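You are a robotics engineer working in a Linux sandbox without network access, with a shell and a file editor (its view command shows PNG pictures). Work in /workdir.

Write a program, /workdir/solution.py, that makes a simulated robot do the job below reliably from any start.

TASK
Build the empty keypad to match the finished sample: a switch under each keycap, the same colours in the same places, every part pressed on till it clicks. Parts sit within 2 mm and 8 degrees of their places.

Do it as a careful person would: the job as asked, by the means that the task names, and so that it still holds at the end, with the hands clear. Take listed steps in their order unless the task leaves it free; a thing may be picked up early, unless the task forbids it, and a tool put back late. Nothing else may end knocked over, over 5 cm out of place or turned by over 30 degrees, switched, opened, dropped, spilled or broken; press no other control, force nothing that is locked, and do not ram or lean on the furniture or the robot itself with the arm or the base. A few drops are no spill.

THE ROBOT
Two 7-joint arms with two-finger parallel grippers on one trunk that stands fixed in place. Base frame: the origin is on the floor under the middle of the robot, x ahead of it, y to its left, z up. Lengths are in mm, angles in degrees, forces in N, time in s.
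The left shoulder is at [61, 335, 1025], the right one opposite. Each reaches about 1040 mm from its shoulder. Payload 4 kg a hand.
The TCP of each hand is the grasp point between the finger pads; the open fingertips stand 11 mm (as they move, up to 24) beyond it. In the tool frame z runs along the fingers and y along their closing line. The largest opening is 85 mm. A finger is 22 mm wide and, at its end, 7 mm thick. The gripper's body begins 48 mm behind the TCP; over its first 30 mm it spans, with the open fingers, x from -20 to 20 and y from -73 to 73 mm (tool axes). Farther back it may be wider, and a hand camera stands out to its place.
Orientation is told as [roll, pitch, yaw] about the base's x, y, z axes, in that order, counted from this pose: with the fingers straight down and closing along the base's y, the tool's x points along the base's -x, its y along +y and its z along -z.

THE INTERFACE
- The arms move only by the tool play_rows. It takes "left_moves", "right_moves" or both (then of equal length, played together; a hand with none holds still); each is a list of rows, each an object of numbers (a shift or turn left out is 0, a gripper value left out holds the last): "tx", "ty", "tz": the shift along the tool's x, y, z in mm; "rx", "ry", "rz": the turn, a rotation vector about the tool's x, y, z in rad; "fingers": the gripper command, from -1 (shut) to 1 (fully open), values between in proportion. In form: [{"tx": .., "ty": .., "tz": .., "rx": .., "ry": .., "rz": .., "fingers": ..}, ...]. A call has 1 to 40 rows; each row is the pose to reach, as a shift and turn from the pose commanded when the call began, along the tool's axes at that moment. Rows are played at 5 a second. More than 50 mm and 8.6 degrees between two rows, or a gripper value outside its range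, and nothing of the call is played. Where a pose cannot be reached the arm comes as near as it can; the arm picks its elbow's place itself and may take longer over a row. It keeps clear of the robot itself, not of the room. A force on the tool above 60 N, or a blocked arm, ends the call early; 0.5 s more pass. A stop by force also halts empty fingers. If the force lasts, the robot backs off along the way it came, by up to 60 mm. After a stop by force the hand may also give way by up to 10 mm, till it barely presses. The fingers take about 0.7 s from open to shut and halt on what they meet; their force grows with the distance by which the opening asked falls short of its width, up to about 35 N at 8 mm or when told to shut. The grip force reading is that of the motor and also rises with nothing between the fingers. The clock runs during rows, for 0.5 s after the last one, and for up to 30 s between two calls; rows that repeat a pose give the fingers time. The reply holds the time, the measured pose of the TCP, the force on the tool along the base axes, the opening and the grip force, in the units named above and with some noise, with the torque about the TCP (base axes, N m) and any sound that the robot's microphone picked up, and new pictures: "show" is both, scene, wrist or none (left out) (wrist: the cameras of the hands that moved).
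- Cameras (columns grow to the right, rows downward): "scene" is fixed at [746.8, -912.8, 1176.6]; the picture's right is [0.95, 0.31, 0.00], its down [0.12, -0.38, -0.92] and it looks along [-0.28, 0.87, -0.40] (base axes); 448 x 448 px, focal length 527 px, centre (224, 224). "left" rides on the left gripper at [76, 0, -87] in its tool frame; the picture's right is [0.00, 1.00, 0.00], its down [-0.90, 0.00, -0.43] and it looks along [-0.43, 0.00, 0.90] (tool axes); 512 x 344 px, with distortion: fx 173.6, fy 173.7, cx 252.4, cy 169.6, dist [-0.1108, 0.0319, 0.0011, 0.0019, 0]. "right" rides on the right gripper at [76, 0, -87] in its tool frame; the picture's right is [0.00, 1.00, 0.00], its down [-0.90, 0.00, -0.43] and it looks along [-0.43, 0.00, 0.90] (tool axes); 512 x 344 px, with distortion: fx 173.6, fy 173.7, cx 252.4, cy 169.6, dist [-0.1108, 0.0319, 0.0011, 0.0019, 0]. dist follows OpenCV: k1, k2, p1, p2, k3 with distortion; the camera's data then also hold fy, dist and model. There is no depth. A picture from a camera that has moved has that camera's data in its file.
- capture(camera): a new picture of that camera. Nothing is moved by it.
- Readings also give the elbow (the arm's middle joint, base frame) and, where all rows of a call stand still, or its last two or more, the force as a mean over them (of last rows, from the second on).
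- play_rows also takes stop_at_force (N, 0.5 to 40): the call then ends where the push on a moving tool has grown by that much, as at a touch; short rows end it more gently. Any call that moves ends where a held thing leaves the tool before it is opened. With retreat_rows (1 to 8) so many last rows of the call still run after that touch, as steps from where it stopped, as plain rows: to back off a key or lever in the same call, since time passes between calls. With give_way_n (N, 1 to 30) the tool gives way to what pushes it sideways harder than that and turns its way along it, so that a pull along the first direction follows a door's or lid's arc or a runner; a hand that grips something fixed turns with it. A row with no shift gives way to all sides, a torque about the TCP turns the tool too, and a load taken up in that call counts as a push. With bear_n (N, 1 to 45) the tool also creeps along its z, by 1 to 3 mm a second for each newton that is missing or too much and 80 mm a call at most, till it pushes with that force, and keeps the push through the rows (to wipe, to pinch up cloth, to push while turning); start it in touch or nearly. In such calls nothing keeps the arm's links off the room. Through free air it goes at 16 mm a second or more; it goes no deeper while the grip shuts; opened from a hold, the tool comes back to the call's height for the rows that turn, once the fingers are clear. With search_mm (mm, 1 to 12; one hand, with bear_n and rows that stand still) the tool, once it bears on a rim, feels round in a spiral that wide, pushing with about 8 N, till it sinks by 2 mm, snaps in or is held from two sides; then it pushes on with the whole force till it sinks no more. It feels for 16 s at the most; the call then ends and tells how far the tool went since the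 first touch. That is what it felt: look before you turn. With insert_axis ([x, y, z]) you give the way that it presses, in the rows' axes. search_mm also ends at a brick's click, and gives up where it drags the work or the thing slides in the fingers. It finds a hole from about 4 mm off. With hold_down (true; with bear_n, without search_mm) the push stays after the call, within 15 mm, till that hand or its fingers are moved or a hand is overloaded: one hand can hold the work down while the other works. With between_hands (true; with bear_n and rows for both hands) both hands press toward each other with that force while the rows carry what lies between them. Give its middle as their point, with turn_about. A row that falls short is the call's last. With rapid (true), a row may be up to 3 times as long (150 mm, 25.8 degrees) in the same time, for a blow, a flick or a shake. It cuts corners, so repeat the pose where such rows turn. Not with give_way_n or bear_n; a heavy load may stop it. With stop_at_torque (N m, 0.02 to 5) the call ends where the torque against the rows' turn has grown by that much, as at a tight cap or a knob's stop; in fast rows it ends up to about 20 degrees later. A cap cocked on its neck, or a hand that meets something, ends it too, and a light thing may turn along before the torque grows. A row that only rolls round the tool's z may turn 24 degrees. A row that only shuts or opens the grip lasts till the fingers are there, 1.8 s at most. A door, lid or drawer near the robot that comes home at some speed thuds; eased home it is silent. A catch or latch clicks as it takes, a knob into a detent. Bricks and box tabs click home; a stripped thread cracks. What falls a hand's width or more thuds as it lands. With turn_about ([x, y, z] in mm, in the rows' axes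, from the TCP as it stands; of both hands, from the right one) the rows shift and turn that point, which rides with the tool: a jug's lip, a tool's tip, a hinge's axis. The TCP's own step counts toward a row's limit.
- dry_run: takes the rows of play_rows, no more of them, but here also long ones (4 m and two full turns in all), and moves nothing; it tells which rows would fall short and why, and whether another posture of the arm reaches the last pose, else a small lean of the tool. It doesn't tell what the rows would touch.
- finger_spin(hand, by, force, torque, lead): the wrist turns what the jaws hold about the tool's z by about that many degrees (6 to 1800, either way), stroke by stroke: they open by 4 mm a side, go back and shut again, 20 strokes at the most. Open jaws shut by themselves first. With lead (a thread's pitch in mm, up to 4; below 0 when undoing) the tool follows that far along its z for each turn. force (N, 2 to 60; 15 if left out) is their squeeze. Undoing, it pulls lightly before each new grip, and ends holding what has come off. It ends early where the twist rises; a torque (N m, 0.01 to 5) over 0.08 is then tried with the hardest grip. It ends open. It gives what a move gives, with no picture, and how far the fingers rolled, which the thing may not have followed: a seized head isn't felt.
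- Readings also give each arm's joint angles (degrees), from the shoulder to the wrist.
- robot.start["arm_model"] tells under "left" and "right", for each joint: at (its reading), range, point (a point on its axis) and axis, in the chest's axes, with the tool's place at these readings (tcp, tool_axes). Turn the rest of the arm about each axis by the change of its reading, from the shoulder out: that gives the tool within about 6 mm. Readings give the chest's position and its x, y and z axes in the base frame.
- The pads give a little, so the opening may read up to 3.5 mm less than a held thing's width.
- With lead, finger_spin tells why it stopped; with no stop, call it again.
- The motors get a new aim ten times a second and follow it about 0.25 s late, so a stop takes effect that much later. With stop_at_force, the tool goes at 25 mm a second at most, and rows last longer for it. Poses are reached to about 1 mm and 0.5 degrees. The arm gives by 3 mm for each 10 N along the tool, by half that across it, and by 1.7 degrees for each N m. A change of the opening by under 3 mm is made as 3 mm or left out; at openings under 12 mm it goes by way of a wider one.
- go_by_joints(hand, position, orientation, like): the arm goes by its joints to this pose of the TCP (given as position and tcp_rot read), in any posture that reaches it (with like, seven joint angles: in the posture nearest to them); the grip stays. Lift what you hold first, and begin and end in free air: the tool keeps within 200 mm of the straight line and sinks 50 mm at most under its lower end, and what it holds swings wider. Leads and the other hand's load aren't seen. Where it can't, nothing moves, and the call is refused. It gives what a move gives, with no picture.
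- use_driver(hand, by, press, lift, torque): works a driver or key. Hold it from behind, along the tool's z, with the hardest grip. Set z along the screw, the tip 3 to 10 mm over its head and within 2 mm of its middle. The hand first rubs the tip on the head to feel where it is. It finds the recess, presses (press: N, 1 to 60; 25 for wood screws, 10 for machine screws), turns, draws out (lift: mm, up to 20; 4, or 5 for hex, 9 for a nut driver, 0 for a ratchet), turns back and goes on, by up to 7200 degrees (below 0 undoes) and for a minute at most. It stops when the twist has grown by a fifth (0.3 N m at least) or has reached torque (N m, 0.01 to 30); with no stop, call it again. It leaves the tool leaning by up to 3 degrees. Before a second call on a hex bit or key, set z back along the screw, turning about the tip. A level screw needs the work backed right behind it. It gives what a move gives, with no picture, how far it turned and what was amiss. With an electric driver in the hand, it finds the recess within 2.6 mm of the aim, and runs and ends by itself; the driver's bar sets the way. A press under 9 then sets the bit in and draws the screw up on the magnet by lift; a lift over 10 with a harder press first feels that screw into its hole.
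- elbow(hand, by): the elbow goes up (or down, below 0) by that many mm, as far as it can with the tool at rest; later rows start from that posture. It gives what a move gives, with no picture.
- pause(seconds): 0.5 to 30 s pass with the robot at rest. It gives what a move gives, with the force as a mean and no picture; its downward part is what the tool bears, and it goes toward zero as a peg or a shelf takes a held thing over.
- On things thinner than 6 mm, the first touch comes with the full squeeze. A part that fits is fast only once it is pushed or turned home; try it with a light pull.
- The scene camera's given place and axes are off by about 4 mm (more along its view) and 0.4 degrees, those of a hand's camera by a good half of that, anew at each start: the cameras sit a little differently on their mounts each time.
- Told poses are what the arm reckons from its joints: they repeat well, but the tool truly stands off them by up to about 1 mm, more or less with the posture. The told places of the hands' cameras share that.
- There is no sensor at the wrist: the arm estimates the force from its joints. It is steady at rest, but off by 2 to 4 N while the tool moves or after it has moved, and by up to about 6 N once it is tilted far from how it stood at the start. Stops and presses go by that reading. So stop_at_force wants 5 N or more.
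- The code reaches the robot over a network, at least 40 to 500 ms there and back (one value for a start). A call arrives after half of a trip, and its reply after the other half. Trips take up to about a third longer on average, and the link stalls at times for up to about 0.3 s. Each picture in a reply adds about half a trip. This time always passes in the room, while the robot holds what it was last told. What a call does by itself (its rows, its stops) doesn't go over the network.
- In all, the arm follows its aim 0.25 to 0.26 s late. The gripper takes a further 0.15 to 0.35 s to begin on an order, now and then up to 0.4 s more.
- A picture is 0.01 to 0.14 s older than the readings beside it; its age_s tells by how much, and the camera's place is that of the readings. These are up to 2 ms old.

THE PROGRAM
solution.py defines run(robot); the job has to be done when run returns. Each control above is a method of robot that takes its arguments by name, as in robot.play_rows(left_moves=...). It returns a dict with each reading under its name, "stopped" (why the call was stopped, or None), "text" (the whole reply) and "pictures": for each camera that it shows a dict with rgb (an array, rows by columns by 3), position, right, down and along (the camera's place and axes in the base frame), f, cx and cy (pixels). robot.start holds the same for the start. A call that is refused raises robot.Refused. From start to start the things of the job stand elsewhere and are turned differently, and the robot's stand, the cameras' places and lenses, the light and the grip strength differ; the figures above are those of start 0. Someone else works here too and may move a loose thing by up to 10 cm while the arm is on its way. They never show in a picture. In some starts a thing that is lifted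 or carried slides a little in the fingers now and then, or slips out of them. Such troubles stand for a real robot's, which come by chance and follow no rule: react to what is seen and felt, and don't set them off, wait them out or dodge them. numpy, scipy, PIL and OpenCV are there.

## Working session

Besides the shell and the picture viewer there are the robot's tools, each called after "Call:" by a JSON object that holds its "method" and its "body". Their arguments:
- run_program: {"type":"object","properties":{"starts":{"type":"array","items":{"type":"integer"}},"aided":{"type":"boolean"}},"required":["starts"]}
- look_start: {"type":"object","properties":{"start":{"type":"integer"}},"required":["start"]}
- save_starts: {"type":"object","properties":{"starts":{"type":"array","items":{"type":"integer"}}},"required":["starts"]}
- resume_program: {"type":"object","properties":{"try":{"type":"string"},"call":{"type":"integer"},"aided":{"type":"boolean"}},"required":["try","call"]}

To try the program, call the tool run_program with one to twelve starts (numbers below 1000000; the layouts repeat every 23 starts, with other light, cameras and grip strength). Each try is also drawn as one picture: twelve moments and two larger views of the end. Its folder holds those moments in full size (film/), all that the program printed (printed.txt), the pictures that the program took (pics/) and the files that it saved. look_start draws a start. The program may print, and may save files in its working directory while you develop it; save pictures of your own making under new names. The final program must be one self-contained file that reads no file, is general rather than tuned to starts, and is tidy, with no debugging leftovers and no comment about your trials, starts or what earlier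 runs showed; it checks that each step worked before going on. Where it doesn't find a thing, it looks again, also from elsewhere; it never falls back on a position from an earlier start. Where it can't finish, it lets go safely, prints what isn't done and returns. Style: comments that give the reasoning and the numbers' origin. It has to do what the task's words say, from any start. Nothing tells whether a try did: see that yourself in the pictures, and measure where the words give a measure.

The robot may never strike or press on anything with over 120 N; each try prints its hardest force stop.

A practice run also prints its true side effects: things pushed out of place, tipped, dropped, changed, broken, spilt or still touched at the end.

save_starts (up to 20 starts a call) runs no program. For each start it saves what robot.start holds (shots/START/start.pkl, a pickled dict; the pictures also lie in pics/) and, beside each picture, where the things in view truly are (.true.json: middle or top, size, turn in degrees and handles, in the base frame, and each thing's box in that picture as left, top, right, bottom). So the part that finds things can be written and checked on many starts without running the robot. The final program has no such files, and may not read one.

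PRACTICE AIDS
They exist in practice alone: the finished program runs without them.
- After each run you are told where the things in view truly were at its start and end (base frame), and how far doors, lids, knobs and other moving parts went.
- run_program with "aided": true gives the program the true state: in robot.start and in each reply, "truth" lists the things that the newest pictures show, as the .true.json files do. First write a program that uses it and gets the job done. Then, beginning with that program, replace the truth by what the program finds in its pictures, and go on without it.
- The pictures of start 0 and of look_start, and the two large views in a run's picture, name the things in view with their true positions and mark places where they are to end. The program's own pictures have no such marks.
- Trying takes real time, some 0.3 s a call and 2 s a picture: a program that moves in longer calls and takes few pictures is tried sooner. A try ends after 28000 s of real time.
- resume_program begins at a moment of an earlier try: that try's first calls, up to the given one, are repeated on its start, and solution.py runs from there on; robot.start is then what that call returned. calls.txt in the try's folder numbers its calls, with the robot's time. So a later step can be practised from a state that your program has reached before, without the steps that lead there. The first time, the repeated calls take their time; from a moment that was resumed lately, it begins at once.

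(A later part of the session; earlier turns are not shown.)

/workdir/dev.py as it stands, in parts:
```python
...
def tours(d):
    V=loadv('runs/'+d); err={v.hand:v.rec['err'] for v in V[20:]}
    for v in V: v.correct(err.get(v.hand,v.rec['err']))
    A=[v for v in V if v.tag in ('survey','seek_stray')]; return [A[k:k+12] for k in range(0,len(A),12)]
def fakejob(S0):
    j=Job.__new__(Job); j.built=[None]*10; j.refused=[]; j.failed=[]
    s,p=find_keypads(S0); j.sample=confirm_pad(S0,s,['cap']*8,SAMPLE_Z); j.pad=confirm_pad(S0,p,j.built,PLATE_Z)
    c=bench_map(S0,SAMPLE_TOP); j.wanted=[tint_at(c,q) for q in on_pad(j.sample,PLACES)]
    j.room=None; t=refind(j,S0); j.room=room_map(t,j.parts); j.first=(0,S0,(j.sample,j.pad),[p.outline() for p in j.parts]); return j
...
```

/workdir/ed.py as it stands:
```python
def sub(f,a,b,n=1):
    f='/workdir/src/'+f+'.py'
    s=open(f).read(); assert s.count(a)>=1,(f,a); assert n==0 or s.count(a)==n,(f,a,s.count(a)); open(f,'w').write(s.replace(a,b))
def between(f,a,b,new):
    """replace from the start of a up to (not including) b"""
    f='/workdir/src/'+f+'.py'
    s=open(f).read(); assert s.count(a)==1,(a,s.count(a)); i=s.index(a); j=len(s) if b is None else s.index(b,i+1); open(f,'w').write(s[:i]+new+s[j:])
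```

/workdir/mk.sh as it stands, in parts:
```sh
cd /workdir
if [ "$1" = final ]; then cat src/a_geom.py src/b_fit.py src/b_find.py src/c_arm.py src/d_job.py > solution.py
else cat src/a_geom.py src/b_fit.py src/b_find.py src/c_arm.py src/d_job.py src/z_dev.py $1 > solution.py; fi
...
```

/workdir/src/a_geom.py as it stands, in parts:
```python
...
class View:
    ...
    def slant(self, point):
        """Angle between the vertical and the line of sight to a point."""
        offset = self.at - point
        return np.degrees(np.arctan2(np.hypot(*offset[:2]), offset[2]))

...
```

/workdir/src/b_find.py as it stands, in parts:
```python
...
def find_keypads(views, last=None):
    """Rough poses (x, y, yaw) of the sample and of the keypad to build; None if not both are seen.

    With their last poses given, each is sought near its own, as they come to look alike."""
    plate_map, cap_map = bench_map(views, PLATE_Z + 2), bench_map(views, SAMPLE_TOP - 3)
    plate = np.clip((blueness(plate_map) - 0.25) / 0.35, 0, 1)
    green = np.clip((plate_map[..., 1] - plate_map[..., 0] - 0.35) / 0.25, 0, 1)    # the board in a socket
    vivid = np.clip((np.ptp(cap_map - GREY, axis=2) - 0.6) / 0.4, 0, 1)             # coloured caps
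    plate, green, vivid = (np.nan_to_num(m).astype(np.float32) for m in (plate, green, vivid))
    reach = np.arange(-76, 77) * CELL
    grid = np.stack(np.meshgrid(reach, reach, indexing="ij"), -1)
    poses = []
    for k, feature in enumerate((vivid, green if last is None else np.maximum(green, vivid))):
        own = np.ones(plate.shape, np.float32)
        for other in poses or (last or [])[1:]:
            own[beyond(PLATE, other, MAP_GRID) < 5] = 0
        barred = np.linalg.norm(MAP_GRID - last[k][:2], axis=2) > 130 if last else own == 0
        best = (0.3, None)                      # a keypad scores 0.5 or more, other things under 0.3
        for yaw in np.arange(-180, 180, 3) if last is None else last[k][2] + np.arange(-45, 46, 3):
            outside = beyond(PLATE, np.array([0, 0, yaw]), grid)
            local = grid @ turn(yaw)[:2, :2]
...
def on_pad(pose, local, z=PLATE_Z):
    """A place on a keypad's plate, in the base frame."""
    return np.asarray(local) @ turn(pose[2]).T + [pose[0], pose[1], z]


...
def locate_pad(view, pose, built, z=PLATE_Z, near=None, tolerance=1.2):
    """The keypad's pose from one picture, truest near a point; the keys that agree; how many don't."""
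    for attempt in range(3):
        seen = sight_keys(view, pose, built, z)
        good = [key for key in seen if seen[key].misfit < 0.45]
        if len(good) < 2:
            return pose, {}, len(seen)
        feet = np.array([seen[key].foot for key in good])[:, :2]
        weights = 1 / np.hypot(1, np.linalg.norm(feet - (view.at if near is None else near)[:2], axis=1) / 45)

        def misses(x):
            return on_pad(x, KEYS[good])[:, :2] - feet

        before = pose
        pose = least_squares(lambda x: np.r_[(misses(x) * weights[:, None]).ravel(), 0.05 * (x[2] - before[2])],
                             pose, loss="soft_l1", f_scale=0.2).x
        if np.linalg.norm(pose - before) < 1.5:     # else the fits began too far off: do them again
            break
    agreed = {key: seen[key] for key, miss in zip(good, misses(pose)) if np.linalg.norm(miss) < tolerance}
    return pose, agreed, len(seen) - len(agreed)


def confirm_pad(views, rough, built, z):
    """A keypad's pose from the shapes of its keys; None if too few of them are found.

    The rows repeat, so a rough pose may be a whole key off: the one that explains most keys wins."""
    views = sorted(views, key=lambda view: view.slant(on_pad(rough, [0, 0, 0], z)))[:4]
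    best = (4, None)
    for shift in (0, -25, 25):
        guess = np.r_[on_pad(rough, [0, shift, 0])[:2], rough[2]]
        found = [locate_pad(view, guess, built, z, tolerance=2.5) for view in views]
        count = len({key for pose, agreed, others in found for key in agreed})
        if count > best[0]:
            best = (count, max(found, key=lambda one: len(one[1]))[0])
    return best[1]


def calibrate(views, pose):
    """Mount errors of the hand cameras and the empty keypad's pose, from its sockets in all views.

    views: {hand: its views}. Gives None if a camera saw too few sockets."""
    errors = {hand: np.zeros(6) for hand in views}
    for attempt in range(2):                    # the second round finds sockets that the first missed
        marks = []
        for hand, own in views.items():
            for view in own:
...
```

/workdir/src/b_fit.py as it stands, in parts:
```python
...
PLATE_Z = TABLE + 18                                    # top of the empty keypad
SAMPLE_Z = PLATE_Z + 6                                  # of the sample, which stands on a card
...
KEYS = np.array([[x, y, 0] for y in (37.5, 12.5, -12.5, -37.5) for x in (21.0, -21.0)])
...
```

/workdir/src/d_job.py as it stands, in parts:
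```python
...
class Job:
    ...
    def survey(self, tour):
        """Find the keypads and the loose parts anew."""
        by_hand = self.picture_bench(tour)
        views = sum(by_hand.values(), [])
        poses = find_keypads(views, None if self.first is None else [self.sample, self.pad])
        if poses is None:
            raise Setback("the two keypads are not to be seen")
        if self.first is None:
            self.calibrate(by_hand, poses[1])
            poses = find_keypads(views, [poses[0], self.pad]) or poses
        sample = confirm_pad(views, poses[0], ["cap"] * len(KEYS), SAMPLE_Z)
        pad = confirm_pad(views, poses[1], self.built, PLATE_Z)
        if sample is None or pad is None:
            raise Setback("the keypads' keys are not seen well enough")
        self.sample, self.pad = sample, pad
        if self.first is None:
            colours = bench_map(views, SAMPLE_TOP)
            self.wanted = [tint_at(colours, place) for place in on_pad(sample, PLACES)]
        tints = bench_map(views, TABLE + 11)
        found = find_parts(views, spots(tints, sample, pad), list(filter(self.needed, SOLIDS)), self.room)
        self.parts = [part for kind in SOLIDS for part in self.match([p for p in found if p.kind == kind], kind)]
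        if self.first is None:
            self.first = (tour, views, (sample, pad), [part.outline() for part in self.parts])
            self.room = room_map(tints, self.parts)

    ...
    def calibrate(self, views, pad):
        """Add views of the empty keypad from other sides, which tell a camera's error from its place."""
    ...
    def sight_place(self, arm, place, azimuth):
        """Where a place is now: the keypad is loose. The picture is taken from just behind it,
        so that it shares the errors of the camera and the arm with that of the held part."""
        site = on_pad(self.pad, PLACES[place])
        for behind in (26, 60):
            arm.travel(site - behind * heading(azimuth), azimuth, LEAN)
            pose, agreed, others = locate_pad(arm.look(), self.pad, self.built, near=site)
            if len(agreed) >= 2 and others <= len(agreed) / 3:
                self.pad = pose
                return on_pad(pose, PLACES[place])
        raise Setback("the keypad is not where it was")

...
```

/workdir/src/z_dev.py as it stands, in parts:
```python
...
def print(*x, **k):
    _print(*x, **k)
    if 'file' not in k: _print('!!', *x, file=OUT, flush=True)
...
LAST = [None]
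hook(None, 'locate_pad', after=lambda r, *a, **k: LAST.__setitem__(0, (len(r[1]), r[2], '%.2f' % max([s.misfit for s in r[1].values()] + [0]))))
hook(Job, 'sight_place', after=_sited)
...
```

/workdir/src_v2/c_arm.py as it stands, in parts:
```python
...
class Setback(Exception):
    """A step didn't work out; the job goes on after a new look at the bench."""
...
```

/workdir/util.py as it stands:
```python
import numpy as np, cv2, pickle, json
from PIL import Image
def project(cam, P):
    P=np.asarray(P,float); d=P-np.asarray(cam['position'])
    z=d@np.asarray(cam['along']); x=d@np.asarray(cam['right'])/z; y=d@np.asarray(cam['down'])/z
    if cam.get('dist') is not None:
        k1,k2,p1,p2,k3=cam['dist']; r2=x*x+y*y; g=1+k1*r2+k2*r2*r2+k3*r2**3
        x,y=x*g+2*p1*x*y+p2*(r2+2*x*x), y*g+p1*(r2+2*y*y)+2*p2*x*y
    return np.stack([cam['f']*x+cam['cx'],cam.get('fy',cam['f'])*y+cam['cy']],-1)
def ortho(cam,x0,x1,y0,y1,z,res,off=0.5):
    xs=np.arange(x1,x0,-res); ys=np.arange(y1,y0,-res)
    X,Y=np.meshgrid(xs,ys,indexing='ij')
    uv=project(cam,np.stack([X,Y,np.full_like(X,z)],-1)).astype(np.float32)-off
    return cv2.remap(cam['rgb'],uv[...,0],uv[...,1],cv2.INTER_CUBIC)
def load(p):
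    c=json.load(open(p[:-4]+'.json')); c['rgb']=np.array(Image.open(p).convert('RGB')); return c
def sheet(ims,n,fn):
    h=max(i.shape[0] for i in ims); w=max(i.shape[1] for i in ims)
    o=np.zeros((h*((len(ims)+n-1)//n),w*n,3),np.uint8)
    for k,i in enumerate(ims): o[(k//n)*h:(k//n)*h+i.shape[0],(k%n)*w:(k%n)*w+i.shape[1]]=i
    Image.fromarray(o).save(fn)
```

View /workdir/v/a1.png

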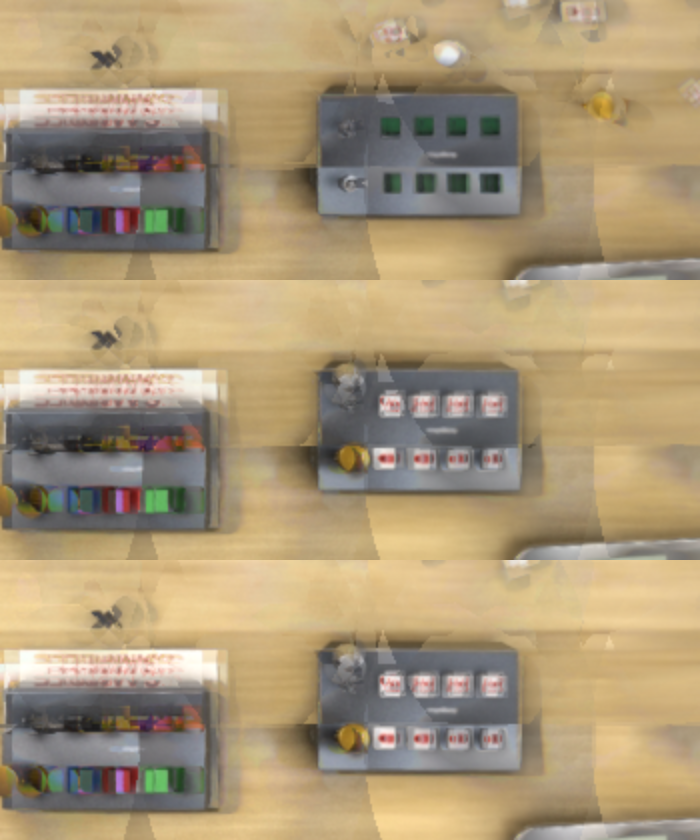

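```bash
cd /workdir && cat > t1.py <<'E'
from dev import *
for run in ('020_start33','020_start25','020_start28','020_start24'):
    T=tours(run)
    for k,S in enumerate(T):
        if k==0 or S[0].tag!='survey': continue
        r=S[0].rec; built=r['built']; last=r['pad']
        if built.count('switch')<6: continue
        ps=find_keypads(S,[r['sample'],last])
        views=sorted(S,key=lambda v:v.slant(on_pad(last,[0,0,0])))[:4]
        f=[locate_pad(v,last,built,PLATE_Z,tolerance=2.5) for v in views]
        print(run,k,last,ps and ps[1],[(sorted(a),o) for p,a,o in f])
E
OMP_NUM_THREADS=1 python3 t1.py | cut -c1-200
```

```text
020_start33 4 [700.51  56.24   1.38] [699.    56.5    1.38] [([0, 1, 2, 3, 4, 5, 6, 7], 0), ([0, 1, 2, 3, 4, 5, 6, 7], 0), ([1, 3, 5, 7], 0), ([1, 3, 5, 7], 0)]
020_start33 5 [699.28  57.81   1.01] [697.5   58.     1.01] [([0, 1, 2, 3, 4, 5, 6, 7], 0), ([0, 1, 2, 3, 4, 5, 6, 7], 0), ([1, 3, 5, 7], 0), ([0, 1, 2, 3], 0)]
020_start33 6 [700.29  56.53   1.32] [696.    50.5    1.32] [([0, 2, 3, 4, 5, 6], 1), ([0, 1, 2, 4, 5, 6], 2), ([1, 3, 5, 7], 0), ([0, 1, 2, 3, 4, 5, 6, 7], 0)]
020_start33 7 [700.29  56.53   1.32] [697.5   49.     1.32] [([0, 1, 2, 3, 4, 5, 6], 1), ([0, 1, 2, 3, 4, 5, 6], 1), ([1, 3, 5, 7], 0), ([1, 3, 5], 1)]
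020_start33 9 [699.09  32.     1.14] [697.5   58.     1.14] [([0, 1, 2, 3, 4, 5], 2), ([0, 1, 2, 3, 4, 5, 7], 1), ([1, 3, 5], 1), ([1, 3, 5, 7], 0)]
020_start33 10 [698.85  57.38   0.84] [697.5   56.5    0.84] [([0, 2, 3, 4, 5, 6, 7], 0), ([0, 1, 2, 3, 4, 5, 6, 7], 0), ([1, 3, 5, 7], 0), ([0, 1, 2, 3, 4, 5, 6, 7], 0)]
020_start33 11 [698.96  56.81   1.22] [699.    56.5    1.22] [([0, 1, 2, 3, 4, 5, 6, 7], 0), ([0, 1, 2, 3, 4, 5, 6, 7], 0), ([1, 3, 5, 7], 0), ([1, 3, 5, 7], 0)]
020_start33 12 [698.74  57.51   0.87] [697.5   58.     0.87] [([0, 1, 2, 3, 4, 5, 6, 7], 0), ([1, 3, 5, 7], 0), ([0, 1, 2, 3, 4, 5, 6, 7], 0), ([3, 5, 7], 0)]
020_start33 13 [699.02  57.46   0.88] [697.5   56.5    0.88] [([0, 2, 3, 4, 5, 6, 7], 0), ([0, 1, 2, 4, 5, 6, 7], 0), ([1, 3, 5, 7], 0), ([0, 1, 2, 3, 4, 5, 6, 7], 0)]
020_start33 14 [698.61  57.02   0.8 ] [699.   55.    0.8] [([0, 1, 2, 3, 4, 5, 6, 7], 0), ([0, 1, 2, 3, 4, 5, 6, 7], 0), ([1, 3, 5, 7], 0), ([0, 1, 2, 3, 4, 5, 6, 7], 0)]
020_start33 15 [699.81  57.18   1.43] [697.5   55.     1.43] [([0, 1, 2, 3, 4, 5, 6, 7], 0), ([0, 1, 2, 3, 4, 5, 6, 7], 0), ([1, 5, 7], 0), ([0, 1, 2, 3], 0)]
020_start33 17 [697.92  57.63   1.48] [699.    58.     1.48] [([0, 2, 3, 4, 5, 6, 7], 0), ([0, 1, 2, 4, 5, 6, 7], 0), ([1, 3, 5, 7], 0), ([0, 1, 2, 3, 4, 5, 6, 7], 0)]
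020_start25 5 [745.96 -95.39   1.34] [744.   -95.     1.34] [([0, 1, 2, 3, 4, 5, 6, 7], 0), ([1, 2, 3, 4, 5, 6, 7], 0), ([0, 1, 2, 3, 4, 5, 7], 0), ([], 0)]
020_start25 6 [745.94 -93.69   1.45] [744.   -92.     1.45] [([0, 1, 2, 3, 4, 5, 6, 7], 0), ([0, 1, 2, 3, 4, 5, 6, 7], 0), ([0, 1, 2, 3, 4, 5, 6, 7], 0), ([], 0)]
020_start25 7 [746.14 -95.42   1.19] [745.5  -93.5   -1.81] [([0, 1, 2, 3, 4, 5, 6, 7], 0), ([0, 1, 2, 3, 4, 5, 6, 7], 0), ([0, 1, 2, 3, 4, 5, 6, 7], 0), ([], 0)]
020_start25 8 [746.11 -95.13   1.15] [744.   -96.5    1.15] [([0, 1, 2, 3, 4, 5, 6, 7], 0), ([1, 2, 3, 4, 5, 6, 7], 0), ([0, 1, 2, 3, 4, 5, 7], 0), ([], 0)]
020_start25 9 [746.02 -94.66   1.02] [744.   -90.5    1.02] [([0, 1, 2, 3, 4, 5, 6, 7], 0), ([0, 1, 2, 3, 4, 5, 6, 7], 0), ([0, 1, 2, 3, 4, 5, 6, 7], 0), ([], 0)]
020_start25 10 [746.09 -95.15   1.17] [744.   -96.5    1.17] [([0, 1, 2, 3, 4, 5, 6, 7], 0), ([0, 1, 2, 3, 4, 5, 6, 7], 0), ([0, 1, 2, 3, 4, 5, 7], 1), ([], 0)]
020_start25 11 [744.69 -93.56   0.92] [742.5  -96.5    0.92] [([0, 1, 2, 3, 4, 5, 6, 7], 0), ([1, 2, 3, 4, 5, 6, 7], 0), ([0, 1, 2, 3, 4, 5], 1), ([], 0)]
020_start25 13 [745.51 -94.72   0.86] [ 744.   -132.5     0.86] [([0, 1, 2, 3, 4, 5, 6, 7], 0), ([0, 1, 2, 3, 4, 5, 6, 7], 0), ([0, 1, 2, 3, 4, 5, 6, 7], 0), ([], 0)]
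020_start25 14 [745.51 -94.72   0.86] [ 744.   -126.5     0.86] [([0, 1, 2, 3, 4, 5, 6, 7], 0), ([0, 1, 2, 3, 4, 5, 6, 7], 0), ([0, 1, 2, 3, 4, 5, 6, 7], 0), ([], 0)]
020_start25 16 [745.22 -94.37   0.8 ] [742.5 -98.    0.8] [([0, 1, 2, 3, 4, 5, 6, 7], 0), ([1, 2, 3, 4, 5, 6, 7], 0), ([0, 1, 2, 3, 4, 5], 1), ([], 0)]
020_start25 18 [745.45 -94.89   0.83] [744.   -90.5    0.83] [([0, 1, 2, 3, 4, 5, 6, 7], 0), ([0, 1, 2, 3, 4, 5, 6, 7], 0), ([0, 1, 2, 3, 4, 5, 6, 7], 0), ([], 0)]
020_start25 19 [745.47 -95.42   0.81] [ 744.   -128.      0.81] [([0, 1, 2, 3, 4, 5, 6, 7], 0), ([0, 1, 2, 3, 4, 5, 6, 7], 0), ([0, 1, 2, 3, 4, 5, 6, 7], 0), ([], 0)]
020_start25 20 [ 745.88 -120.16    1.  ] [742.5 -96.5   1. ] [([0, 1, 2, 3, 4, 5], 2), ([0, 1, 2, 3, 4, 5], 2), ([], 0), ([], 4)]
020_start25 22 [745.42 -95.11   0.81] [744.   -90.5    0.81] [([0, 1, 2, 3, 4, 5, 6, 7], 0), ([0, 1, 2, 3, 4, 5, 6, 7], 0), ([0, 1, 2, 3, 4, 5, 6, 7], 0), ([], 0)]
020_start25 23 [745.66 -95.41   0.84] [ 744.   -128.      0.84] [([0, 1, 2, 3, 4, 5, 6, 7], 0), ([0, 1, 2, 3, 4, 5, 6, 7], 0), ([0, 1, 2, 3, 4, 5, 6, 7], 0), ([], 0)]
020_start25 24 [ 745.35 -118.88    1.09] [742.5  -92.     1.09] [([0, 1, 2, 3, 4, 5], 2), ([0, 1, 2, 3, 4, 5], 2), ([], 0), ([], 4)]
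020_start25 25 [745.53 -90.61  -0.19] [744.   -86.    -0.19] [([0, 1, 2, 3, 4, 5, 6, 7], 0), ([0, 1, 2, 3, 4, 5, 6, 7], 0), ([0, 1, 2, 3, 4, 5, 6, 7], 0), ([], 0)]
020_start25 26 [745.61 -90.84  -0.23] [ 744.   -122.     -3.23] [([0, 1, 2, 3, 4, 5, 6, 7], 0), ([0, 1, 2, 3, 4, 5, 6, 7], 0), ([0, 1, 2, 3, 4, 5, 6, 7], 0), ([], 0)]
020_start25 27 [745.57 -90.64  -0.19] [742.5  -92.    -0.19] [([0, 1, 2, 3, 4, 5, 6, 7], 0), ([1, 2, 3, 4, 5, 6, 7], 0), ([0, 1, 2, 3, 4, 5, 7], 0), ([], 0)]
020_start25 28 [745.56 -90.62  -0.17] [744.   -86.    -0.17] [([0, 1, 2, 3, 4, 5, 6, 7], 0), ([0, 1, 2, 3, 4, 5, 6, 7], 0), ([0, 1, 2, 3, 4, 5, 6, 7], 0), ([], 0)]
020_start25 29 [744.89 -89.58  -0.18] [742.5  -92.    -0.18] [([0, 1, 2, 3, 4, 5, 6, 7], 0), ([0, 1, 2, 3, 4, 5, 6, 7], 0), ([0, 1, 2, 3, 5, 6, 7], 1), ([], 0)]
020_start28 2 [699.47  57.02   0.63] [697.5   56.5    0.63] [([0, 2, 3, 4, 5, 6, 7], 0), ([0, 1, 2, 3, 4, 5, 6, 7], 0), ([1, 3, 5, 7], 0), ([0, 1, 2, 3, 4, 5, 6, 7], 0)]
020_start28 3 [698.51  56.38   0.75] [697.5   56.5    0.75] [([0, 1, 2, 3, 4, 5, 6, 7], 0), ([0, 1, 2, 3, 4, 5, 6, 7], 0), ([1, 3, 5, 7], 0), ([0, 1, 2, 3, 4, 5, 6, 7], 0)]
020_start28 5 [698.76  57.12   0.75] [697.5   56.5    0.75] [([0, 1, 2, 3, 4, 5, 6, 7], 0), ([1, 3, 5, 7], 0), ([0, 1, 2, 3, 4, 5, 6, 7], 0), ([0, 1, 2, 3], 0)]
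020_start28 6 [698.68  56.62   0.81] [697.5   56.5    0.81] [([0, 2, 3, 4, 5, 6, 7], 0), ([0, 1, 2, 4, 5, 6, 7], 0), ([1, 3, 5, 7], 0), ([0, 1, 2, 3, 4, 5, 6, 7], 0)]
020_start28 7 [697.09  57.92   0.72] None [([0, 1, 2, 3, 4, 5, 6, 7], 0), ([0, 1, 2, 3, 4, 5, 6, 7], 0), ([1, 3, 5, 7], 0), ([0, 1, 2, 3, 4, 5, 6, 7], 0)]
020_start28 8 [697.09  57.92   0.72] None [([0, 1, 2, 3, 4, 5, 6, 7], 0), ([1, 3, 5, 7], 0), ([0, 1, 2, 3, 4, 5, 6, 7], 0), ([0, 1, 2, 3], 0)]
020_start28 9 [697.09  57.92   0.72] None [([0, 2, 3, 4, 5, 6, 7], 0), ([0, 1, 2, 4, 5, 6, 7], 0), ([1, 3, 5, 7], 0), ([0, 2, 3, 4, 5, 6, 7], 0)]
020_start28 10 [697.09  57.92   0.72] None [([0, 1, 2, 3, 4, 5, 6, 7], 0), ([0, 1, 2, 3, 4, 5, 6, 7], 0), ([1, 3, 5, 7], 0), ([0, 1, 2, 3, 4, 5, 6, 7], 0)]
020_start24 2 [699.87 -42.87  -0.05] [699.   -44.    -0.05] [([0, 1, 2, 3, 4, 5, 6, 7], 0), ([0, 1, 2, 3, 4, 5, 6, 7], 0), ([1, 3, 5, 7], 0), ([1, 3, 5, 7], 0)]
020_start24 3 [699.61 -43.52  -0.22] [699.   -44.    -0.22] [([0, 1, 2, 3, 4, 5, 6, 7], 0), ([0, 1, 2, 3, 4, 5, 6, 7], 0), ([1, 3, 5, 7], 0), ([1, 3, 5, 7], 0)]
020_start24 5 [699.62 -43.29  -0.21] [699.   -44.    -0.21] [([0, 1, 2, 3, 4, 5, 6, 7], 0), ([0, 1, 2, 3, 4, 5, 6, 7], 0), ([1, 3, 5, 7], 0), ([1, 3, 5], 0)]
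020_start24 6 [699.43 -43.19  -0.09] [699.   -42.5   -0.09] [([0, 1, 2, 3, 4, 5, 6, 7], 0), ([0, 1, 2, 3, 4, 5, 6, 7], 0), ([1, 3, 5, 7], 0), ([1, 3, 5, 7], 0)]
020_start24 7 [699.47 -42.64  -0.12] [699.   -39.5   -0.12] [([0, 1, 2, 3, 4, 5, 6, 7], 0), ([0, 1, 2, 3, 4, 5, 6, 7], 0), ([1, 3, 5, 7], 0), ([1, 3, 5, 7], 0)]
020_start24 9 [698.92 -43.59  -0.74] [699.   -44.    -0.74] [([0, 1, 2, 3, 4, 5, 6, 7], 0), ([0, 1, 2, 3, 4, 5, 6, 7], 0), ([1, 3, 5, 7], 0), ([1, 3, 5], 0)]
020_start24 10 [698.74 -43.2   -0.71] [697.5  -41.    -0.71] [([0, 1, 2, 3, 4, 5, 6, 7], 0), ([0, 1, 2, 3, 4, 5, 6, 7], 0), ([1, 3, 5, 7], 0), ([1, 3, 5, 7], 0)]
020_start24 11 [698.84 -43.58  -0.75] [699.   -39.5   -0.75] [([0, 1, 2, 3, 4, 5, 6, 7], 0), ([0, 1, 2, 3, 4, 5, 6, 7], 0), ([1, 3, 5, 7], 0), ([1, 3, 5, 7], 0)]
020_start24 12 [698.66 -43.4   -0.76] [699.   -44.    -0.76] [([0, 1, 2, 3, 4, 5, 6, 7], 0), ([0, 1, 2, 3, 4, 5, 6, 7], 0), ([1, 3, 5, 7], 0), ([1, 3, 5], 0)]
020_start24 13 [698.39 -42.75  -1.26] [696.   -41.    -1.26] [([0, 1, 2, 3, 4, 5, 6, 7], 0), ([0, 1, 2, 3, 4, 5, 6, 7], 0), ([1, 3, 5, 7], 0), ([1, 3, 5, 7], 0)]
```

```bash
cd /workdir && cat ed.py && cat > e1.py <<'E'
from ed import *
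F='src/b_find.py'
between(F,'def confirm_pad','def calibrate','''def confirm_pad(views, guesses, built, z):
    """A keypad's pose from the shapes of its keys, beginning at each guess; None if too few are found.

    The rows repeat, so a pose may be a whole key off: the one that explains most keys wins."""
    def explain(guess):
        nearest = sorted(views, key=lambda view: view.slant(on_pad(guess, [0, 0, 0], z)))[:4]
        found = [locate_pad(view, guess, built, z, tolerance=2.5) for view in nearest]
        best = max(found, key=lambda one: len(one[1]))[0]
        return len({key for pose, agreed, others in found if np.linalg.norm(pose - best) < 8 for key in agreed}), best

    tried = [(len(KEYS) // 2, None)]
    for guess in guesses:
        for shift in (0, -25, 25):
            count, pose = explain(np.r_[on_pad(guess, [0, shift, 0])[:2], guess[2]])
            if count == len(KEYS):
                return pose
            tried.append((count, pose))
            guess = guess if shift else pose
    return max(tried, key=lambda one: one[0])[1]


''')
sub(F,'''    plate, green, vivid = (np.nan_to_num(m).astype(np.float32) for m in (plate, green, vivid))
''','''    light = np.clip((plate_map[..., 0] + 0.45) / 0.35, 0, 1)                        # switches against the plate
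    plate, green, vivid, light = (np.nan_to_num(m).astype(np.float32) for m in (plate, green, vivid, light))
''')
sub(F,'np.maximum(green, vivid))):','np.max([green, vivid, light], 0))):')
E
python3 e1.py && cat > t1.py <<'E'
from dev import *
for run in sys.argv[1:]:
    T=tours(run)
    for k,S in enumerate(T):
        if k==0 or S[0].tag!='survey': continue
        r=S[0].rec; built=r['built']; last=r['pad']
        ps=find_keypads(S,[r['sample'],last])
        c=confirm_pad(S,[last],built,PLATE_Z)
        c2=ps and confirm_pad(S,[ps[1]],built,PLATE_Z)
        cs=confirm_pad(S,[r['sample']],['cap']*8,SAMPLE_Z)
        print(run[-7:],k,''.join((b or '-')[0] for b in built),'last',(c-last).round(1),'rough',ps and (ps[1]-c).round(0),'viarough',None if c2 is None else (c2-c).round(1),'smp',(cs-r['sample']).round(1),flush=True)
E
export OMP_NUM_THREADS=1; (python3 t1.py 020_start25 020_start28 > o1.txt &  python3 t1.py 020_start33 020_start24 > o2.txt; wait); cat o1.txt o2.txt | tr -s ' ' | cut -c1-130
```

```text
Shell command timed out.
Tool interaction exceeded 880.0 seconds.
```

```bash

```

```text
(no output)
```

```bash
cd /workdir; ps aux | grep python | head -5; cat o1.txt o2.txt | tr -s ' ' | cut -c1-130; grep -n "light" src/b_find.py; free -m
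```

```text
agent     5715  0.0  0.0   4320  2676 ?        S    19:30   0:00 grep python
               total        used        free      shared  buff/cache   available
Mem:            3984         294        3773          13          82        3690
Swap:              0           0           0
```

```bash
cd /workdir && cat ed.py; ls -la e1.py t1.py o1.txt o2.txt src/b_find.py; head -3 e1.py; head -8 t1.py; grep -n "def confirm_pad" src/b_find.py
```

```text
def sub(f,a,b,n=1):
    f='/workdir/src/'+f+'.py'
    s=open(f).read(); assert s.count(a)>=1,(f,a); assert n==0 or s.count(a)==n,(f,a,s.count(a)); open(f,'w').write(s.replace(a,b))
def between(f,a,b,new):
    """replace from the start of a up to (not including) b"""
    f='/workdir/src/'+f+'.py'
    s=open(f).read(); assert s.count(a)==1,(a,s.count(a)); i=s.index(a); j=len(s) if b is None else s.index(b,i+1); open(f,'w').write(s[:i]+new+s[j:])
-rw-r--r-- 1 agent agent  1509 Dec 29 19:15 e1.py
-rw-r--r-- 1 agent agent     0 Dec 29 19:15 o1.txt
-rw-r--r-- 1 agent agent     0 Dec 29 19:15 o2.txt
-rw-r--r-- 1 agent agent 15555 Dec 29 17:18 src/b_find.py
-rw-r--r-- 1 agent agent   540 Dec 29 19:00 t1.py
from ed import *
F='src/b_find.py'
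between(F,'def confirm_pad','def calibrate','''def confirm_pad(views, guesses, built, z):
from dev import *
for run in ('020_start33','020_start25','020_start28','020_start24'):
    T=tours(run)
    for k,S in enumerate(T):
        if k==0 or S[0].tag!='survey': continue
        r=S[0].rec; built=r['built']; last=r['pad']
        if built.count('switch')<6: continue
        ps=find_keypads(S,[r['sample'],last])
123:def confirm_pad(views, rough, built, z):
```

```bash
cd /workdir && sed -i "s#F='src/b_find.py'#F='b_find'#" e1.py && python3 e1.py; grep -c "light" src/b_find.py
cat > t1.py <<'E'
from dev import *
run=sys.argv[1]
T=tours(run)
for k,S in enumerate(T):
    if k==0 or S[0].tag!='survey' or (len(sys.argv)>2 and str(k) not in sys.argv[2:]): continue
    r=S[0].rec; built=r['built']; last=r['pad']
    ps=find_keypads(S,[r['sample'],last])
    c=confirm_pad(S,[last],built,PLATE_Z)
    c2=ps and confirm_pad(S,[ps[1]],built,PLATE_Z)
    cs=confirm_pad(S,[r['sample']],['cap']*8,SAMPLE_Z)
    print(run[-7:],k,''.join((b or '-')[0] for b in built),'last',(c-last).round(1),'rough',ps and (ps[1]-c).round(0),'viarough',None if c2 is None else (c2-c).round(1),'smp',(cs-r['sample']).round(1),flush=True)
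E
export OMP_NUM_THREADS=1; timeout 200 python3 t1.py 020_start28 1 2 7 8 9 | tr -s ' ' | cut -c1-130;  timeout 250 python3 t1.py 020_start25 1 3 13 14 19 20 23 24 26 31 33 | tr -s ' ' | cut -c1-130
```

```text
3
start28 1 sss------- last [-0.9 -0.1 0.3] rough [-2. -2. -3.] viarough [-0. 0. 0.] smp [-0.1 0.1 -0.4]
start28 2 sssssss--- last [-1.3 -0.1 0.4] rough [ 1. 1. -0.] viarough [ 0.4 -0.6 -0.2] smp [0. 0.2 0.1]
start28 7 ssssssssk- last [ 0.5 -0.4 -1.1] rough [ 1. -2. 1.] viarough [-0. -0. -0.] smp [ -0.2 -24.5 0.1]
start28 8 ssssssssk- last [ 0.3 -0.8 -1.1] rough [ 2. -1. 1.] viarough [ 0. -0. -0.] smp [-0.1 0.7 0.1]
start28 9 ssssssssk- last [ 0.5 -0.7 -1.1] rough [-0. 1. 1.] viarough [-0. -0. -0.] smp [-0.1 0.1 0. ]
start25 1 ---------- last [-0.3 -0.1 -0.1] rough [-1. -0. 0.] viarough [ 0. -0. 0.] smp [-0.1 0. -0.1]
start25 13 ssssssssk- last [-0.1 -0.7 -0. ] rough [-1. -1. 0.] viarough [-0. -0. -0.] smp [ 0.2 -0. 0. ]
start25 14 ssssssssk- last [-0.2 -0.4 -0. ] rough [-1. -1. 0.] viarough [ 0. -0. -0.] smp [ 0.2 -0. 0.1]
start25 19 ssssssssk- last [-0. 0.4 0.1] rough [-1. -1. -0.] viarough [ 0. 0. -0.] smp [-0.3 -0.3 0.1]
start25 20 ssssssssk- last [-0.5 25. -0.2] rough [0. 0. 0.] viarough [-0. -0. -0.] smp [ 0.1 0.1 -0.1]
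start25 23 ssssssssk- last [-0.3 0.4 -0.1] rough [-1. -1. 0.] viarough [-0. 0. -0.] smp [-0.2 -0.1 0.1]
start25 24 ssssssssk- last [ 0.2 28.3 -1.3] rough [-0. 0. 1.] viarough [-0. -0. -0.] smp [-0.3 0.1 -0.1]
start25 26 ssssssssk- last [-0. 0.2 0. ] rough [-0. -1. -0.] viarough [ 0. -0. -0.] smp [-0.2 0.1 0.1]
start25 31 cccccscskk last [ 0. -1.6 0.3] rough [ 0. -3. -3.] viarough [0. 0. 0.] smp [0.4 0.1 0.1]
```

```bash
cd /workdir && cat > t2.py <<'E'
from dev import *
def expl(views,guess,built,z):
    nearest = sorted(views, key=lambda view: view.slant(on_pad(guess, [0, 0, 0], z)))[:4]
    found = [locate_pad(view, guess, built, z, tolerance=2.5) for view in nearest]
    return [(''.join(map(str,sorted(a))),o,'%.2f'%np.mean([s.misfit for s in a.values()] or [0])) for p,a,o in found]
run=sys.argv[1]
T=tours(run)
for k in map(int,sys.argv[2:]):
    S=T[k]; s=T[1][0].rec['sample']
    for sh in (0,-25,25): print(k,sh,expl(S,np.r_[on_pad(s,[0,sh,0])[:2],s[2]],['cap']*8,SAMPLE_Z))
E
export OMP_NUM_THREADS=1; timeout 200 python3 t2.py 020_start28 0 7 8 9
```

```text
0 0 [('0123456', 1, '0.17'), ('0123456', 1, '0.23'), ('', 0, '0.00'), ('', 0, '0.00')]
0 -25 [('01234', 3, '0.20'), ('01234', 3, '0.23'), ('', 0, '0.00'), ('45', 3, '0.31')]
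0 25 [('234567', 2, '0.19'), ('234567', 2, '0.22'), ('', 0, '0.00'), ('', 0, '0.00')]
7 0 [('0123456', 1, '0.17'), ('0123456', 1, '0.23'), ('', 0, '0.00'), ('', 0, '0.00')]
7 -25 [('01234', 3, '0.19'), ('01234', 3, '0.24'), ('', 0, '0.00'), ('45', 4, '0.34')]
7 25 [('234567', 2, '0.19'), ('234567', 2, '0.22'), ('', 0, '0.00'), ('', 0, '0.00')]
8 0 [('0123456', 1, '0.15'), ('0124567', 1, '0.21'), ('', 0, '0.00'), ('', 0, '0.00')]
8 -25 [('02345', 3, '0.23'), ('01234', 3, '0.17'), ('', 0, '0.00'), ('', 0, '0.00')]
8 25 [('234567', 2, '0.15'), ('23467', 3, '0.19'), ('', 0, '0.00'), ('', 0, '0.00')]
9 0 [('01234567', 0, '0.10'), ('', 0, '0.00'), ('0123456', 0, '0.23'), ('2456', 2, '0.25')]
9 -25 [('012345', 2, '0.09'), ('', 0, '0.00'), ('0234', 4, '0.25'), ('01234', 0, '0.25')]
9 25 [('234567', 2, '0.10'), ('234567', 2, '0.22'), ('', 0, '0.00'), ('2345', 2, '0.21')]
```

```bash
cd /workdir && cat > t2.py <<'E'
from dev import *
_l=locate_pad
def locate_pad(view,guess,*a,**k):
    r=_l(view,guess,*a,**k); print(guess.round(1),'->',r[0].round(1),''.join(map(str,sorted(r[1]))),r[2],'slant %.0f'%view.slant(on_pad(guess,[0,0,0]))); return r
T=tours('020_start28'); S=T[7]
print(confirm_pad(S,[S[0].rec['sample']],['cap']*8,SAMPLE_Z))
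E
export OMP_NUM_THREADS=1; timeout 200 python3 t2.py
```

```text
[ 725.67 -202.43    0.13]
```

```bash
cd /workdir && grep -o "^survey [0-9]* .*sample \[[^]]*\]" runs/020_start28/exp.txt | tr -s ' '; grep -h -o "^survey 0 .*sample \[[^]]*\]" runs/01[5-9]*/exp.txt runs/02*/exp.txt | tr -s ' ' | head -30
```

```text
survey 0 pad [700.88 56.99 -0.08] sample [ 725.87 -177.9 0.45]
survey 1 pad [700.85 56.89 -0.2 ] sample [ 725.79 -177.84 -0.02]
survey 2 pad [698.51 56.38 0.75] sample [ 725.82 -177.62 0.1 ]
survey 3 pad [698.76 57.12 0.75] sample [ 726.02 -177.62 0.14]
survey 4 pad [698.68 56.62 0.81] sample [ 725.58 -177.69 -0.08]
survey 5 pad [698.46 56.87 0.73] sample [ 725.85 -177.93 -0.01]
survey 0 pad [700.19 -43.92 0.09] sample [ 689.31 -222.37 -0.27]
survey 0 pad [749.58 6.47 -0.12] sample [ 737.84 -230.07 6.44]
survey 0 pad [749.51 6.59 -0.27] sample [ 737.88 -229.98 6.54]
survey 0 pad [700.19 -43.69 0.03] sample [ 730.16 -272.3 6.27]
survey 0 pad [700.32 56.28 -0.01] sample [ 706.49 -222.87 -8.55]
survey 0 pad [749.77 -43.4 -0.06] sample [ 774.65 -247.43 -5.61]
survey 0 pad [701.64 56.75 -0.15] sample [ 724.94 -178.23 -0.01]
survey 0 pad [750.45 56.3 -0.03] sample [ 746.61 -177.51 -2.76]
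survey 0 pad [750.34 6.19 -0.14] sample [ 772.39 -212.93 0.95]
survey 0 pad [749.8 56.55 -0.15] sample [ 780.98 -182.43 -5.32]
survey 0 pad [750.08 106.35 0.09] sample [ 745.9 -114.36 2.17]
survey 0 pad [700.45 -44.5 0.06] sample [ 689.45 -223.02 -0.32]
survey 0 pad [749.9 6.27 0.02] sample [ 739.05 -229.46 6.72]
survey 0 pad [700.65 -44.54 0.07] sample [ 689.68 -223.06 -0.35]
survey 0 pad [700.65 -44.76 0.06] sample [ 689.77 -223.15 -0.27]
survey 0 pad [749.82 6.35 -0.01] sample [ 739.12 -229.5 6.79]
survey 0 pad [750.01 6.44 0.03] sample [ 739.06 -229.41 6.77]
survey 0 pad [750.06 6.7 -0.02] sample [ 739.39 -229.61 6.8 ]
survey 0 pad [750.04 6.44 0.06] sample [ 738.95 -229.66 6.77]
survey 0 pad [749.84 6.36 -0.02] sample [ 739.16 -229.39 6.78]
survey 0 pad [750.09 6.57 0.17] sample [ 739.24 -229.44 6.76]
survey 0 pad [699.97 -43.65 -0.01] sample [ 730.06 -272.43 6.37]
survey 0 pad [749.73 -94.8 0.03] sample [ 775.34 -376.31 -12.3 ]
survey 0 pad [700.88 56.99 -0.08] sample [ 725.87 -177.9 0.45]
survey 0 pad [699.89 56.87 -0.06] sample [ 706.71 -223.68 -8.24]
```

```bash
cd /workdir && cat > t2.py <<'E'
import dev
from dev import *
_l=locate_pad
def lp(view,guess,*a,**k):
    r=_l(view,guess,*a,**k); print(guess.round(1),'->',r[0].round(1),' '.join('%d:%.2f'%(k,s.misfit) for k,s in sorted(r[1].items())),'|',r[2],'slant %.0f'%view.slant(on_pad(guess,[0,0,0]))); return r
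dev.locate_pad=lp
T=tours('020_start28'); S=T[7]
print(confirm_pad(S,[S[0].rec['sample']],['cap']*8,SAMPLE_Z))
E
export OMP_NUM_THREADS=1; timeout 200 python3 t2.py | tr -s ' '
```

```text
[ 725.8 -177.9 -0. ] -> [ 725.9 -177.7 0.5] 0:0.14 1:0.09 2:0.10 3:0.43 4:0.11 5:0.25 6:0.05 | 1 slant 15
[ 725.8 -177.9 -0. ] -> [ 725.6 -177.5 -0.1] 0:0.21 1:0.23 2:0.13 3:0.38 4:0.19 5:0.19 6:0.29 | 1 slant 31
[ 725.8 -177.9 -0. ] -> [ 725.8 -177.9 -0. ] | 0 slant 41
[ 725.8 -177.9 -0. ] -> [ 725.8 -177.9 -0. ] | 0 slant 45
[ 726.1 -202.7 0.5] -> [ 726.3 -202.9 1. ] 0:0.10 1:0.43 2:0.11 3:0.25 4:0.05 | 3 slant 8
[ 726.1 -202.7 0.5] -> [ 725.7 -202.4 0.1] 0:0.15 1:0.37 2:0.19 3:0.19 4:0.30 6:0.44 | 2 slant 36
[ 726.1 -202.7 0.5] -> [ 726.1 -202.7 0.5] | 0 slant 40
[ 726.1 -202.7 0.5] -> [ 725.6 -203.5 0.2] 3:0.16 4:0.28 5:0.33 7:0.35 | 1 slant 45
[ 725.67 -202.43 0.13]
```

```bash
cd /workdir && cat > e1.py <<'E'
from ed import *
F='b_find'
between(F,'def confirm_pad','def calibrate','''def explained(views, guess, built, z):
    """How many of a keypad's keys are found from this guess, each by its share of the views; and the pose."""
    nearest = sorted(views, key=lambda view: view.slant(on_pad(guess, [0, 0, 0], z)))[:4]
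    found = [locate_pad(view, guess, built, z, tolerance=2.5) for view in nearest]
    votes = [[key in agreed for pose, agreed, others in found if key in [*agreed, *others]] for key in range(len(KEYS))]
    return sum(map(np.mean, filter(None, votes))), max(found, key=lambda one: len(one[1]))[0]


def confirm_pad(views, guesses, built, z):
    """A keypad's pose from the shapes of its keys; None if no guess leads to most of them.

    The rows repeat, so a pose may be a whole key off; it then explains six of them at best."""
    tried = [(len(KEYS) / 2, None)]
    for guess in guesses:
        for shift in (0, -25, 25):
            count, pose = explained(views, np.r_[on_pad(guess, [0, shift, 0])[:2], guess[2]], built, z)
            if count > 6.9:
                return pose
            tried.append((count - 0.7 * bool(shift), pose))     # the guess has evidence of its own
            guess = guess if shift else pose
    return max(tried, key=lambda one: one[0])[1]


''')
sub(F,'''the keys that agree; how many don't."""''','''the keys that agree; those that don't."""''')
sub(F,'return pose, {}, len(seen)','return pose, {}, set(seen)')
sub(F,'return pose, agreed, len(seen) - len(agreed)','return pose, agreed, set(seen) - set(agreed)')
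F='d_job'
sub(F,'others <= len(agreed) / 3','len(others) <= len(agreed) / 3')
between(F,'''        poses = find_keypads(views, None if self.first''','''        if sample is None or pad is None:''','''        if self.first is None:
            rough = find_keypads(views)
            if rough is None:
                raise Setback("the two keypads are not to be seen")
            self.calibrate(by_hand, rough[1])
            last = [rough[0], self.pad]
        else:
            last = [self.sample, self.pad]
        guesses = list(zip(*filter(None, [find_keypads(views, last), last])))
        sample = confirm_pad(views, guesses[0], ["cap"] * len(KEYS), SAMPLE_Z)
        pad = confirm_pad(views, guesses[1], self.built, PLATE_Z)
''')
E
python3 e1.py; sed -i 's/confirm_pad(S0,s,/confirm_pad(S0,[s],/; s/confirm_pad(S0,p,/confirm_pad(S0,[p],/' dev.py; sed -i 's/(len(r\[1\]), r\[2\], /(len(r[1]), len(r[2]), /' src/z_dev.py
cat > t1.py <<'E'
from dev import *
for run in sys.argv[1:]:
    T=tours(run); s0,p0=find_keypads(T[0]); seen=set()
    for k,S in enumerate(T):
        built=S[0].rec['built']; key=(tuple(built),k%3)
        if S[0].tag!='survey' or key in seen or len(S)<12: continue
        seen.add(key)
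        ps=find_keypads(S,[s0,p0])
        if ps is None: print(run,k,'NONE'); continue
        o=[]
        for g,b,z in zip(ps,(['cap']*8,built),(SAMPLE_Z,PLATE_Z)):
            c,p=explained(S,g,b,z)
            o+=['%.1f/%.1f/%.1f d%.0f'%(c,*[explained(S,np.r_[on_pad(p,[0,sh,0])[:2],p[2]],b,z)[0] for sh in (-25,25)],np.linalg.norm(p-g))]
        print(run[-11:],k,''.join((b or '-')[0] for b in built),*o,flush=True)
    del T
E
export OMP_NUM_THREADS=1; ls runs | grep 017; (timeout 520 python3 t1.py 020_start28 020_start33 020_start24 > o1.txt 2>&1 &  timeout 520 python3 t1.py $(ls runs | grep 017) > o2.txt 2>&1; wait); cat o1.txt o2.txt
```

```text
017_start1
017_start10
017_start11
017_start5
017_start6
017_start7
017_start8
017_start9
020_start28 0 ---------- 7.0/5.0/6.0 d2 8.0/6.0/6.0 d2
020_start28 1 sss------- 7.0/5.0/5.5 d1 8.0/6.0/4.0 d2
020_start28 2 sssssss--- 7.2/5.2/6.0 d3 8.0/6.0/5.2 d2
020_start28 3 sssssss--- 7.0/5.2/5.5 d0 8.0/5.8/5.0 d3
020_start28 7 ssssssssk- 7.0/6.0/6.0 d1 8.0/6.5/6.0 d3
020_start28 8 ssssssssk- 6.5/5.5/6.0 d1 8.0/6.5/6.0 d2
020_start28 9 ssssssssk- 7.2/5.2/6.0 d2 8.0/6.5/6.0 d1
020_start33 0 ---------- 6.9/5.2/5.4 d3 4.0/3.0/3.0 d1
020_start33 1 sss------- 7.0/5.0/6.0 d2 8.0/5.2/4.0 d2
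020_start33 3 sss------- 5.4/7.2/3.4 d1 8.0/5.8/4.3 d1
020_start33 4 sssssss--- 6.9/5.2/5.8 d1 8.0/6.0/5.0 d2
020_start33 5 sssssss--- 7.0/5.0/6.0 d2 8.0/5.2/5.3 d1
020_start33 6 ssssssss-k 5.4/7.8/3.2 d1 7.5/5.5/6.0 d1
020_start33 7 ssssssss-k 6.9/5.2/6.0 d1 7.2/5.2/6.0 d1
020_start33 11 ssssssss-k 6.6/5.2/6.0 d3 8.0/6.2/6.0 d1
020_start33 15 csscsssskk 7.0/5.0/6.0 d2 8.0/4.2/3.5 d2
020_start33 17 csscsssskk 5.4/7.2/3.2 d1 8.0/3.0/2.8 d2
020_start33 18 ccscccsckk 6.9/4.9/5.4 d2 7.2/3.2/3.3 d2
020_start33 20 ccscccsckk 7.0/5.3/6.0 d1 6.5/3.3/4.2 d2
020_start33 22 ccscccsckk 6.6/5.2/5.1 d2 7.2/3.8/3.7 d2
020_start33 23 ccsccccckk 7.0/5.3/6.0 d2 6.5/3.8/4.4 d2
020_start24 0 ---------- 7.0/5.0/5.7 d1 8.0/6.0/6.0 d1
020_start24 1 sss------- 7.0/5.0/5.7 d2 8.0/5.7/4.0 d1
020_start24 2 sssssss--- 7.0/5.0/6.0 d1 8.0/5.2/5.5 d1
020_start24 3 sssssss--- 7.0/5.0/5.7 d1 8.0/5.5/5.0 d1
020_start24 7 ssssssssk- 7.5/5.5/6.0 d0 8.0/6.0/6.0 d2
020_start24 9 ssssssssk- 7.0/5.0/5.7 d2 8.0/6.0/6.0 d1
020_start24 11 ssssssssk- 7.5/5.5/6.0 d2 8.0/6.0/6.0 d2
020_start24 13 ssccsssskk 6.7/5.0/5.7 d1 8.0/3.7/3.0 d3
020_start24 14 sccccccskk 6.5/4.5/5.0 d1 7.5/4.2/3.8 d3
020_start24 16 sccccccskk 7.0/5.0/5.7 d2 8.0/4.6/4.2 d2
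020_start24 18 sccccccckk 7.0/5.0/5.7 d0 4.8/7.5/2.8 d5
020_start24 19 sccccccckk 7.0/5.0/5.7 d2 7.7/5.3/5.0 d3
017_start1 0 ---------- 7.5/5.5/6.0 d1 4.0/3.0/3.0 d1
017_start1 1 ssssss---- 7.0/5.3/5.3 d1 8.0/5.7/4.0 d0
017_start10 0 ---------- 6.8/5.1/5.1 d2 8.0/6.0/6.0 d1
017_start10 1 sssss----- 7.0/5.3/6.0 d1 8.0/4.8/4.0 d1
017_start10 2 cssscscskk 6.9/5.4/5.7 d1 7.7/4.5/4.0 d1
017_start11 0 ---------- 7.2/5.2/5.7 d2 0.0/0.0/0.0 d0
017_start11 1 ---------- 7.7/5.7/6.0 d1 8.0/6.0/6.0 d1
017_start5 0 ---------- 7.0/5.3/6.0 d1 8.0/6.0/6.0 d1
017_start6 0 ---------- 8.0/6.3/6.0 d3 8.0/6.0/6.0 d2
017_start6 1 ---------- 7.5/5.5/6.0 d3 8.0/6.0/6.0 d1
017_start6 2 sssssss--- 7.5/5.5/6.0 d3 8.0/6.0/5.0 d1
017_start6 3 ssssssssk- 8.0/6.0/6.0 d3 8.0/6.0/6.0 d3
017_start6 4 ssscccssk- 7.5/5.5/6.0 d3 7.7/3.5/3.0 d2
017_start6 5 cccccccck- 7.5/5.5/6.0 d3 7.0/5.7/5.7 d4
017_start6 6 cccccccck- 8.0/6.3/6.0 d3 7.0/5.5/6.0 d3
017_start6 7 cccccccck- 7.5/6.0/6.0 d3 7.2/5.0/5.7 d2
017_start7 0 ---------- 7.3/5.3/6.0 d1 8.0/6.0/6.0 d1
017_start7 1 ccscsscskk 7.5/5.0/6.0 d1 8.0/3.0/3.0 d1
017_start8 0 ---------- 7.7/5.7/5.7 d1 8.0/6.0/6.0 d1
017_start8 1 s-s------- 7.5/5.5/6.0 d1 8.0/5.0/5.3 d1
017_start9 0 ---------- 6.3/4.5/5.3 d2 8.0/6.0/6.0 d1
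```

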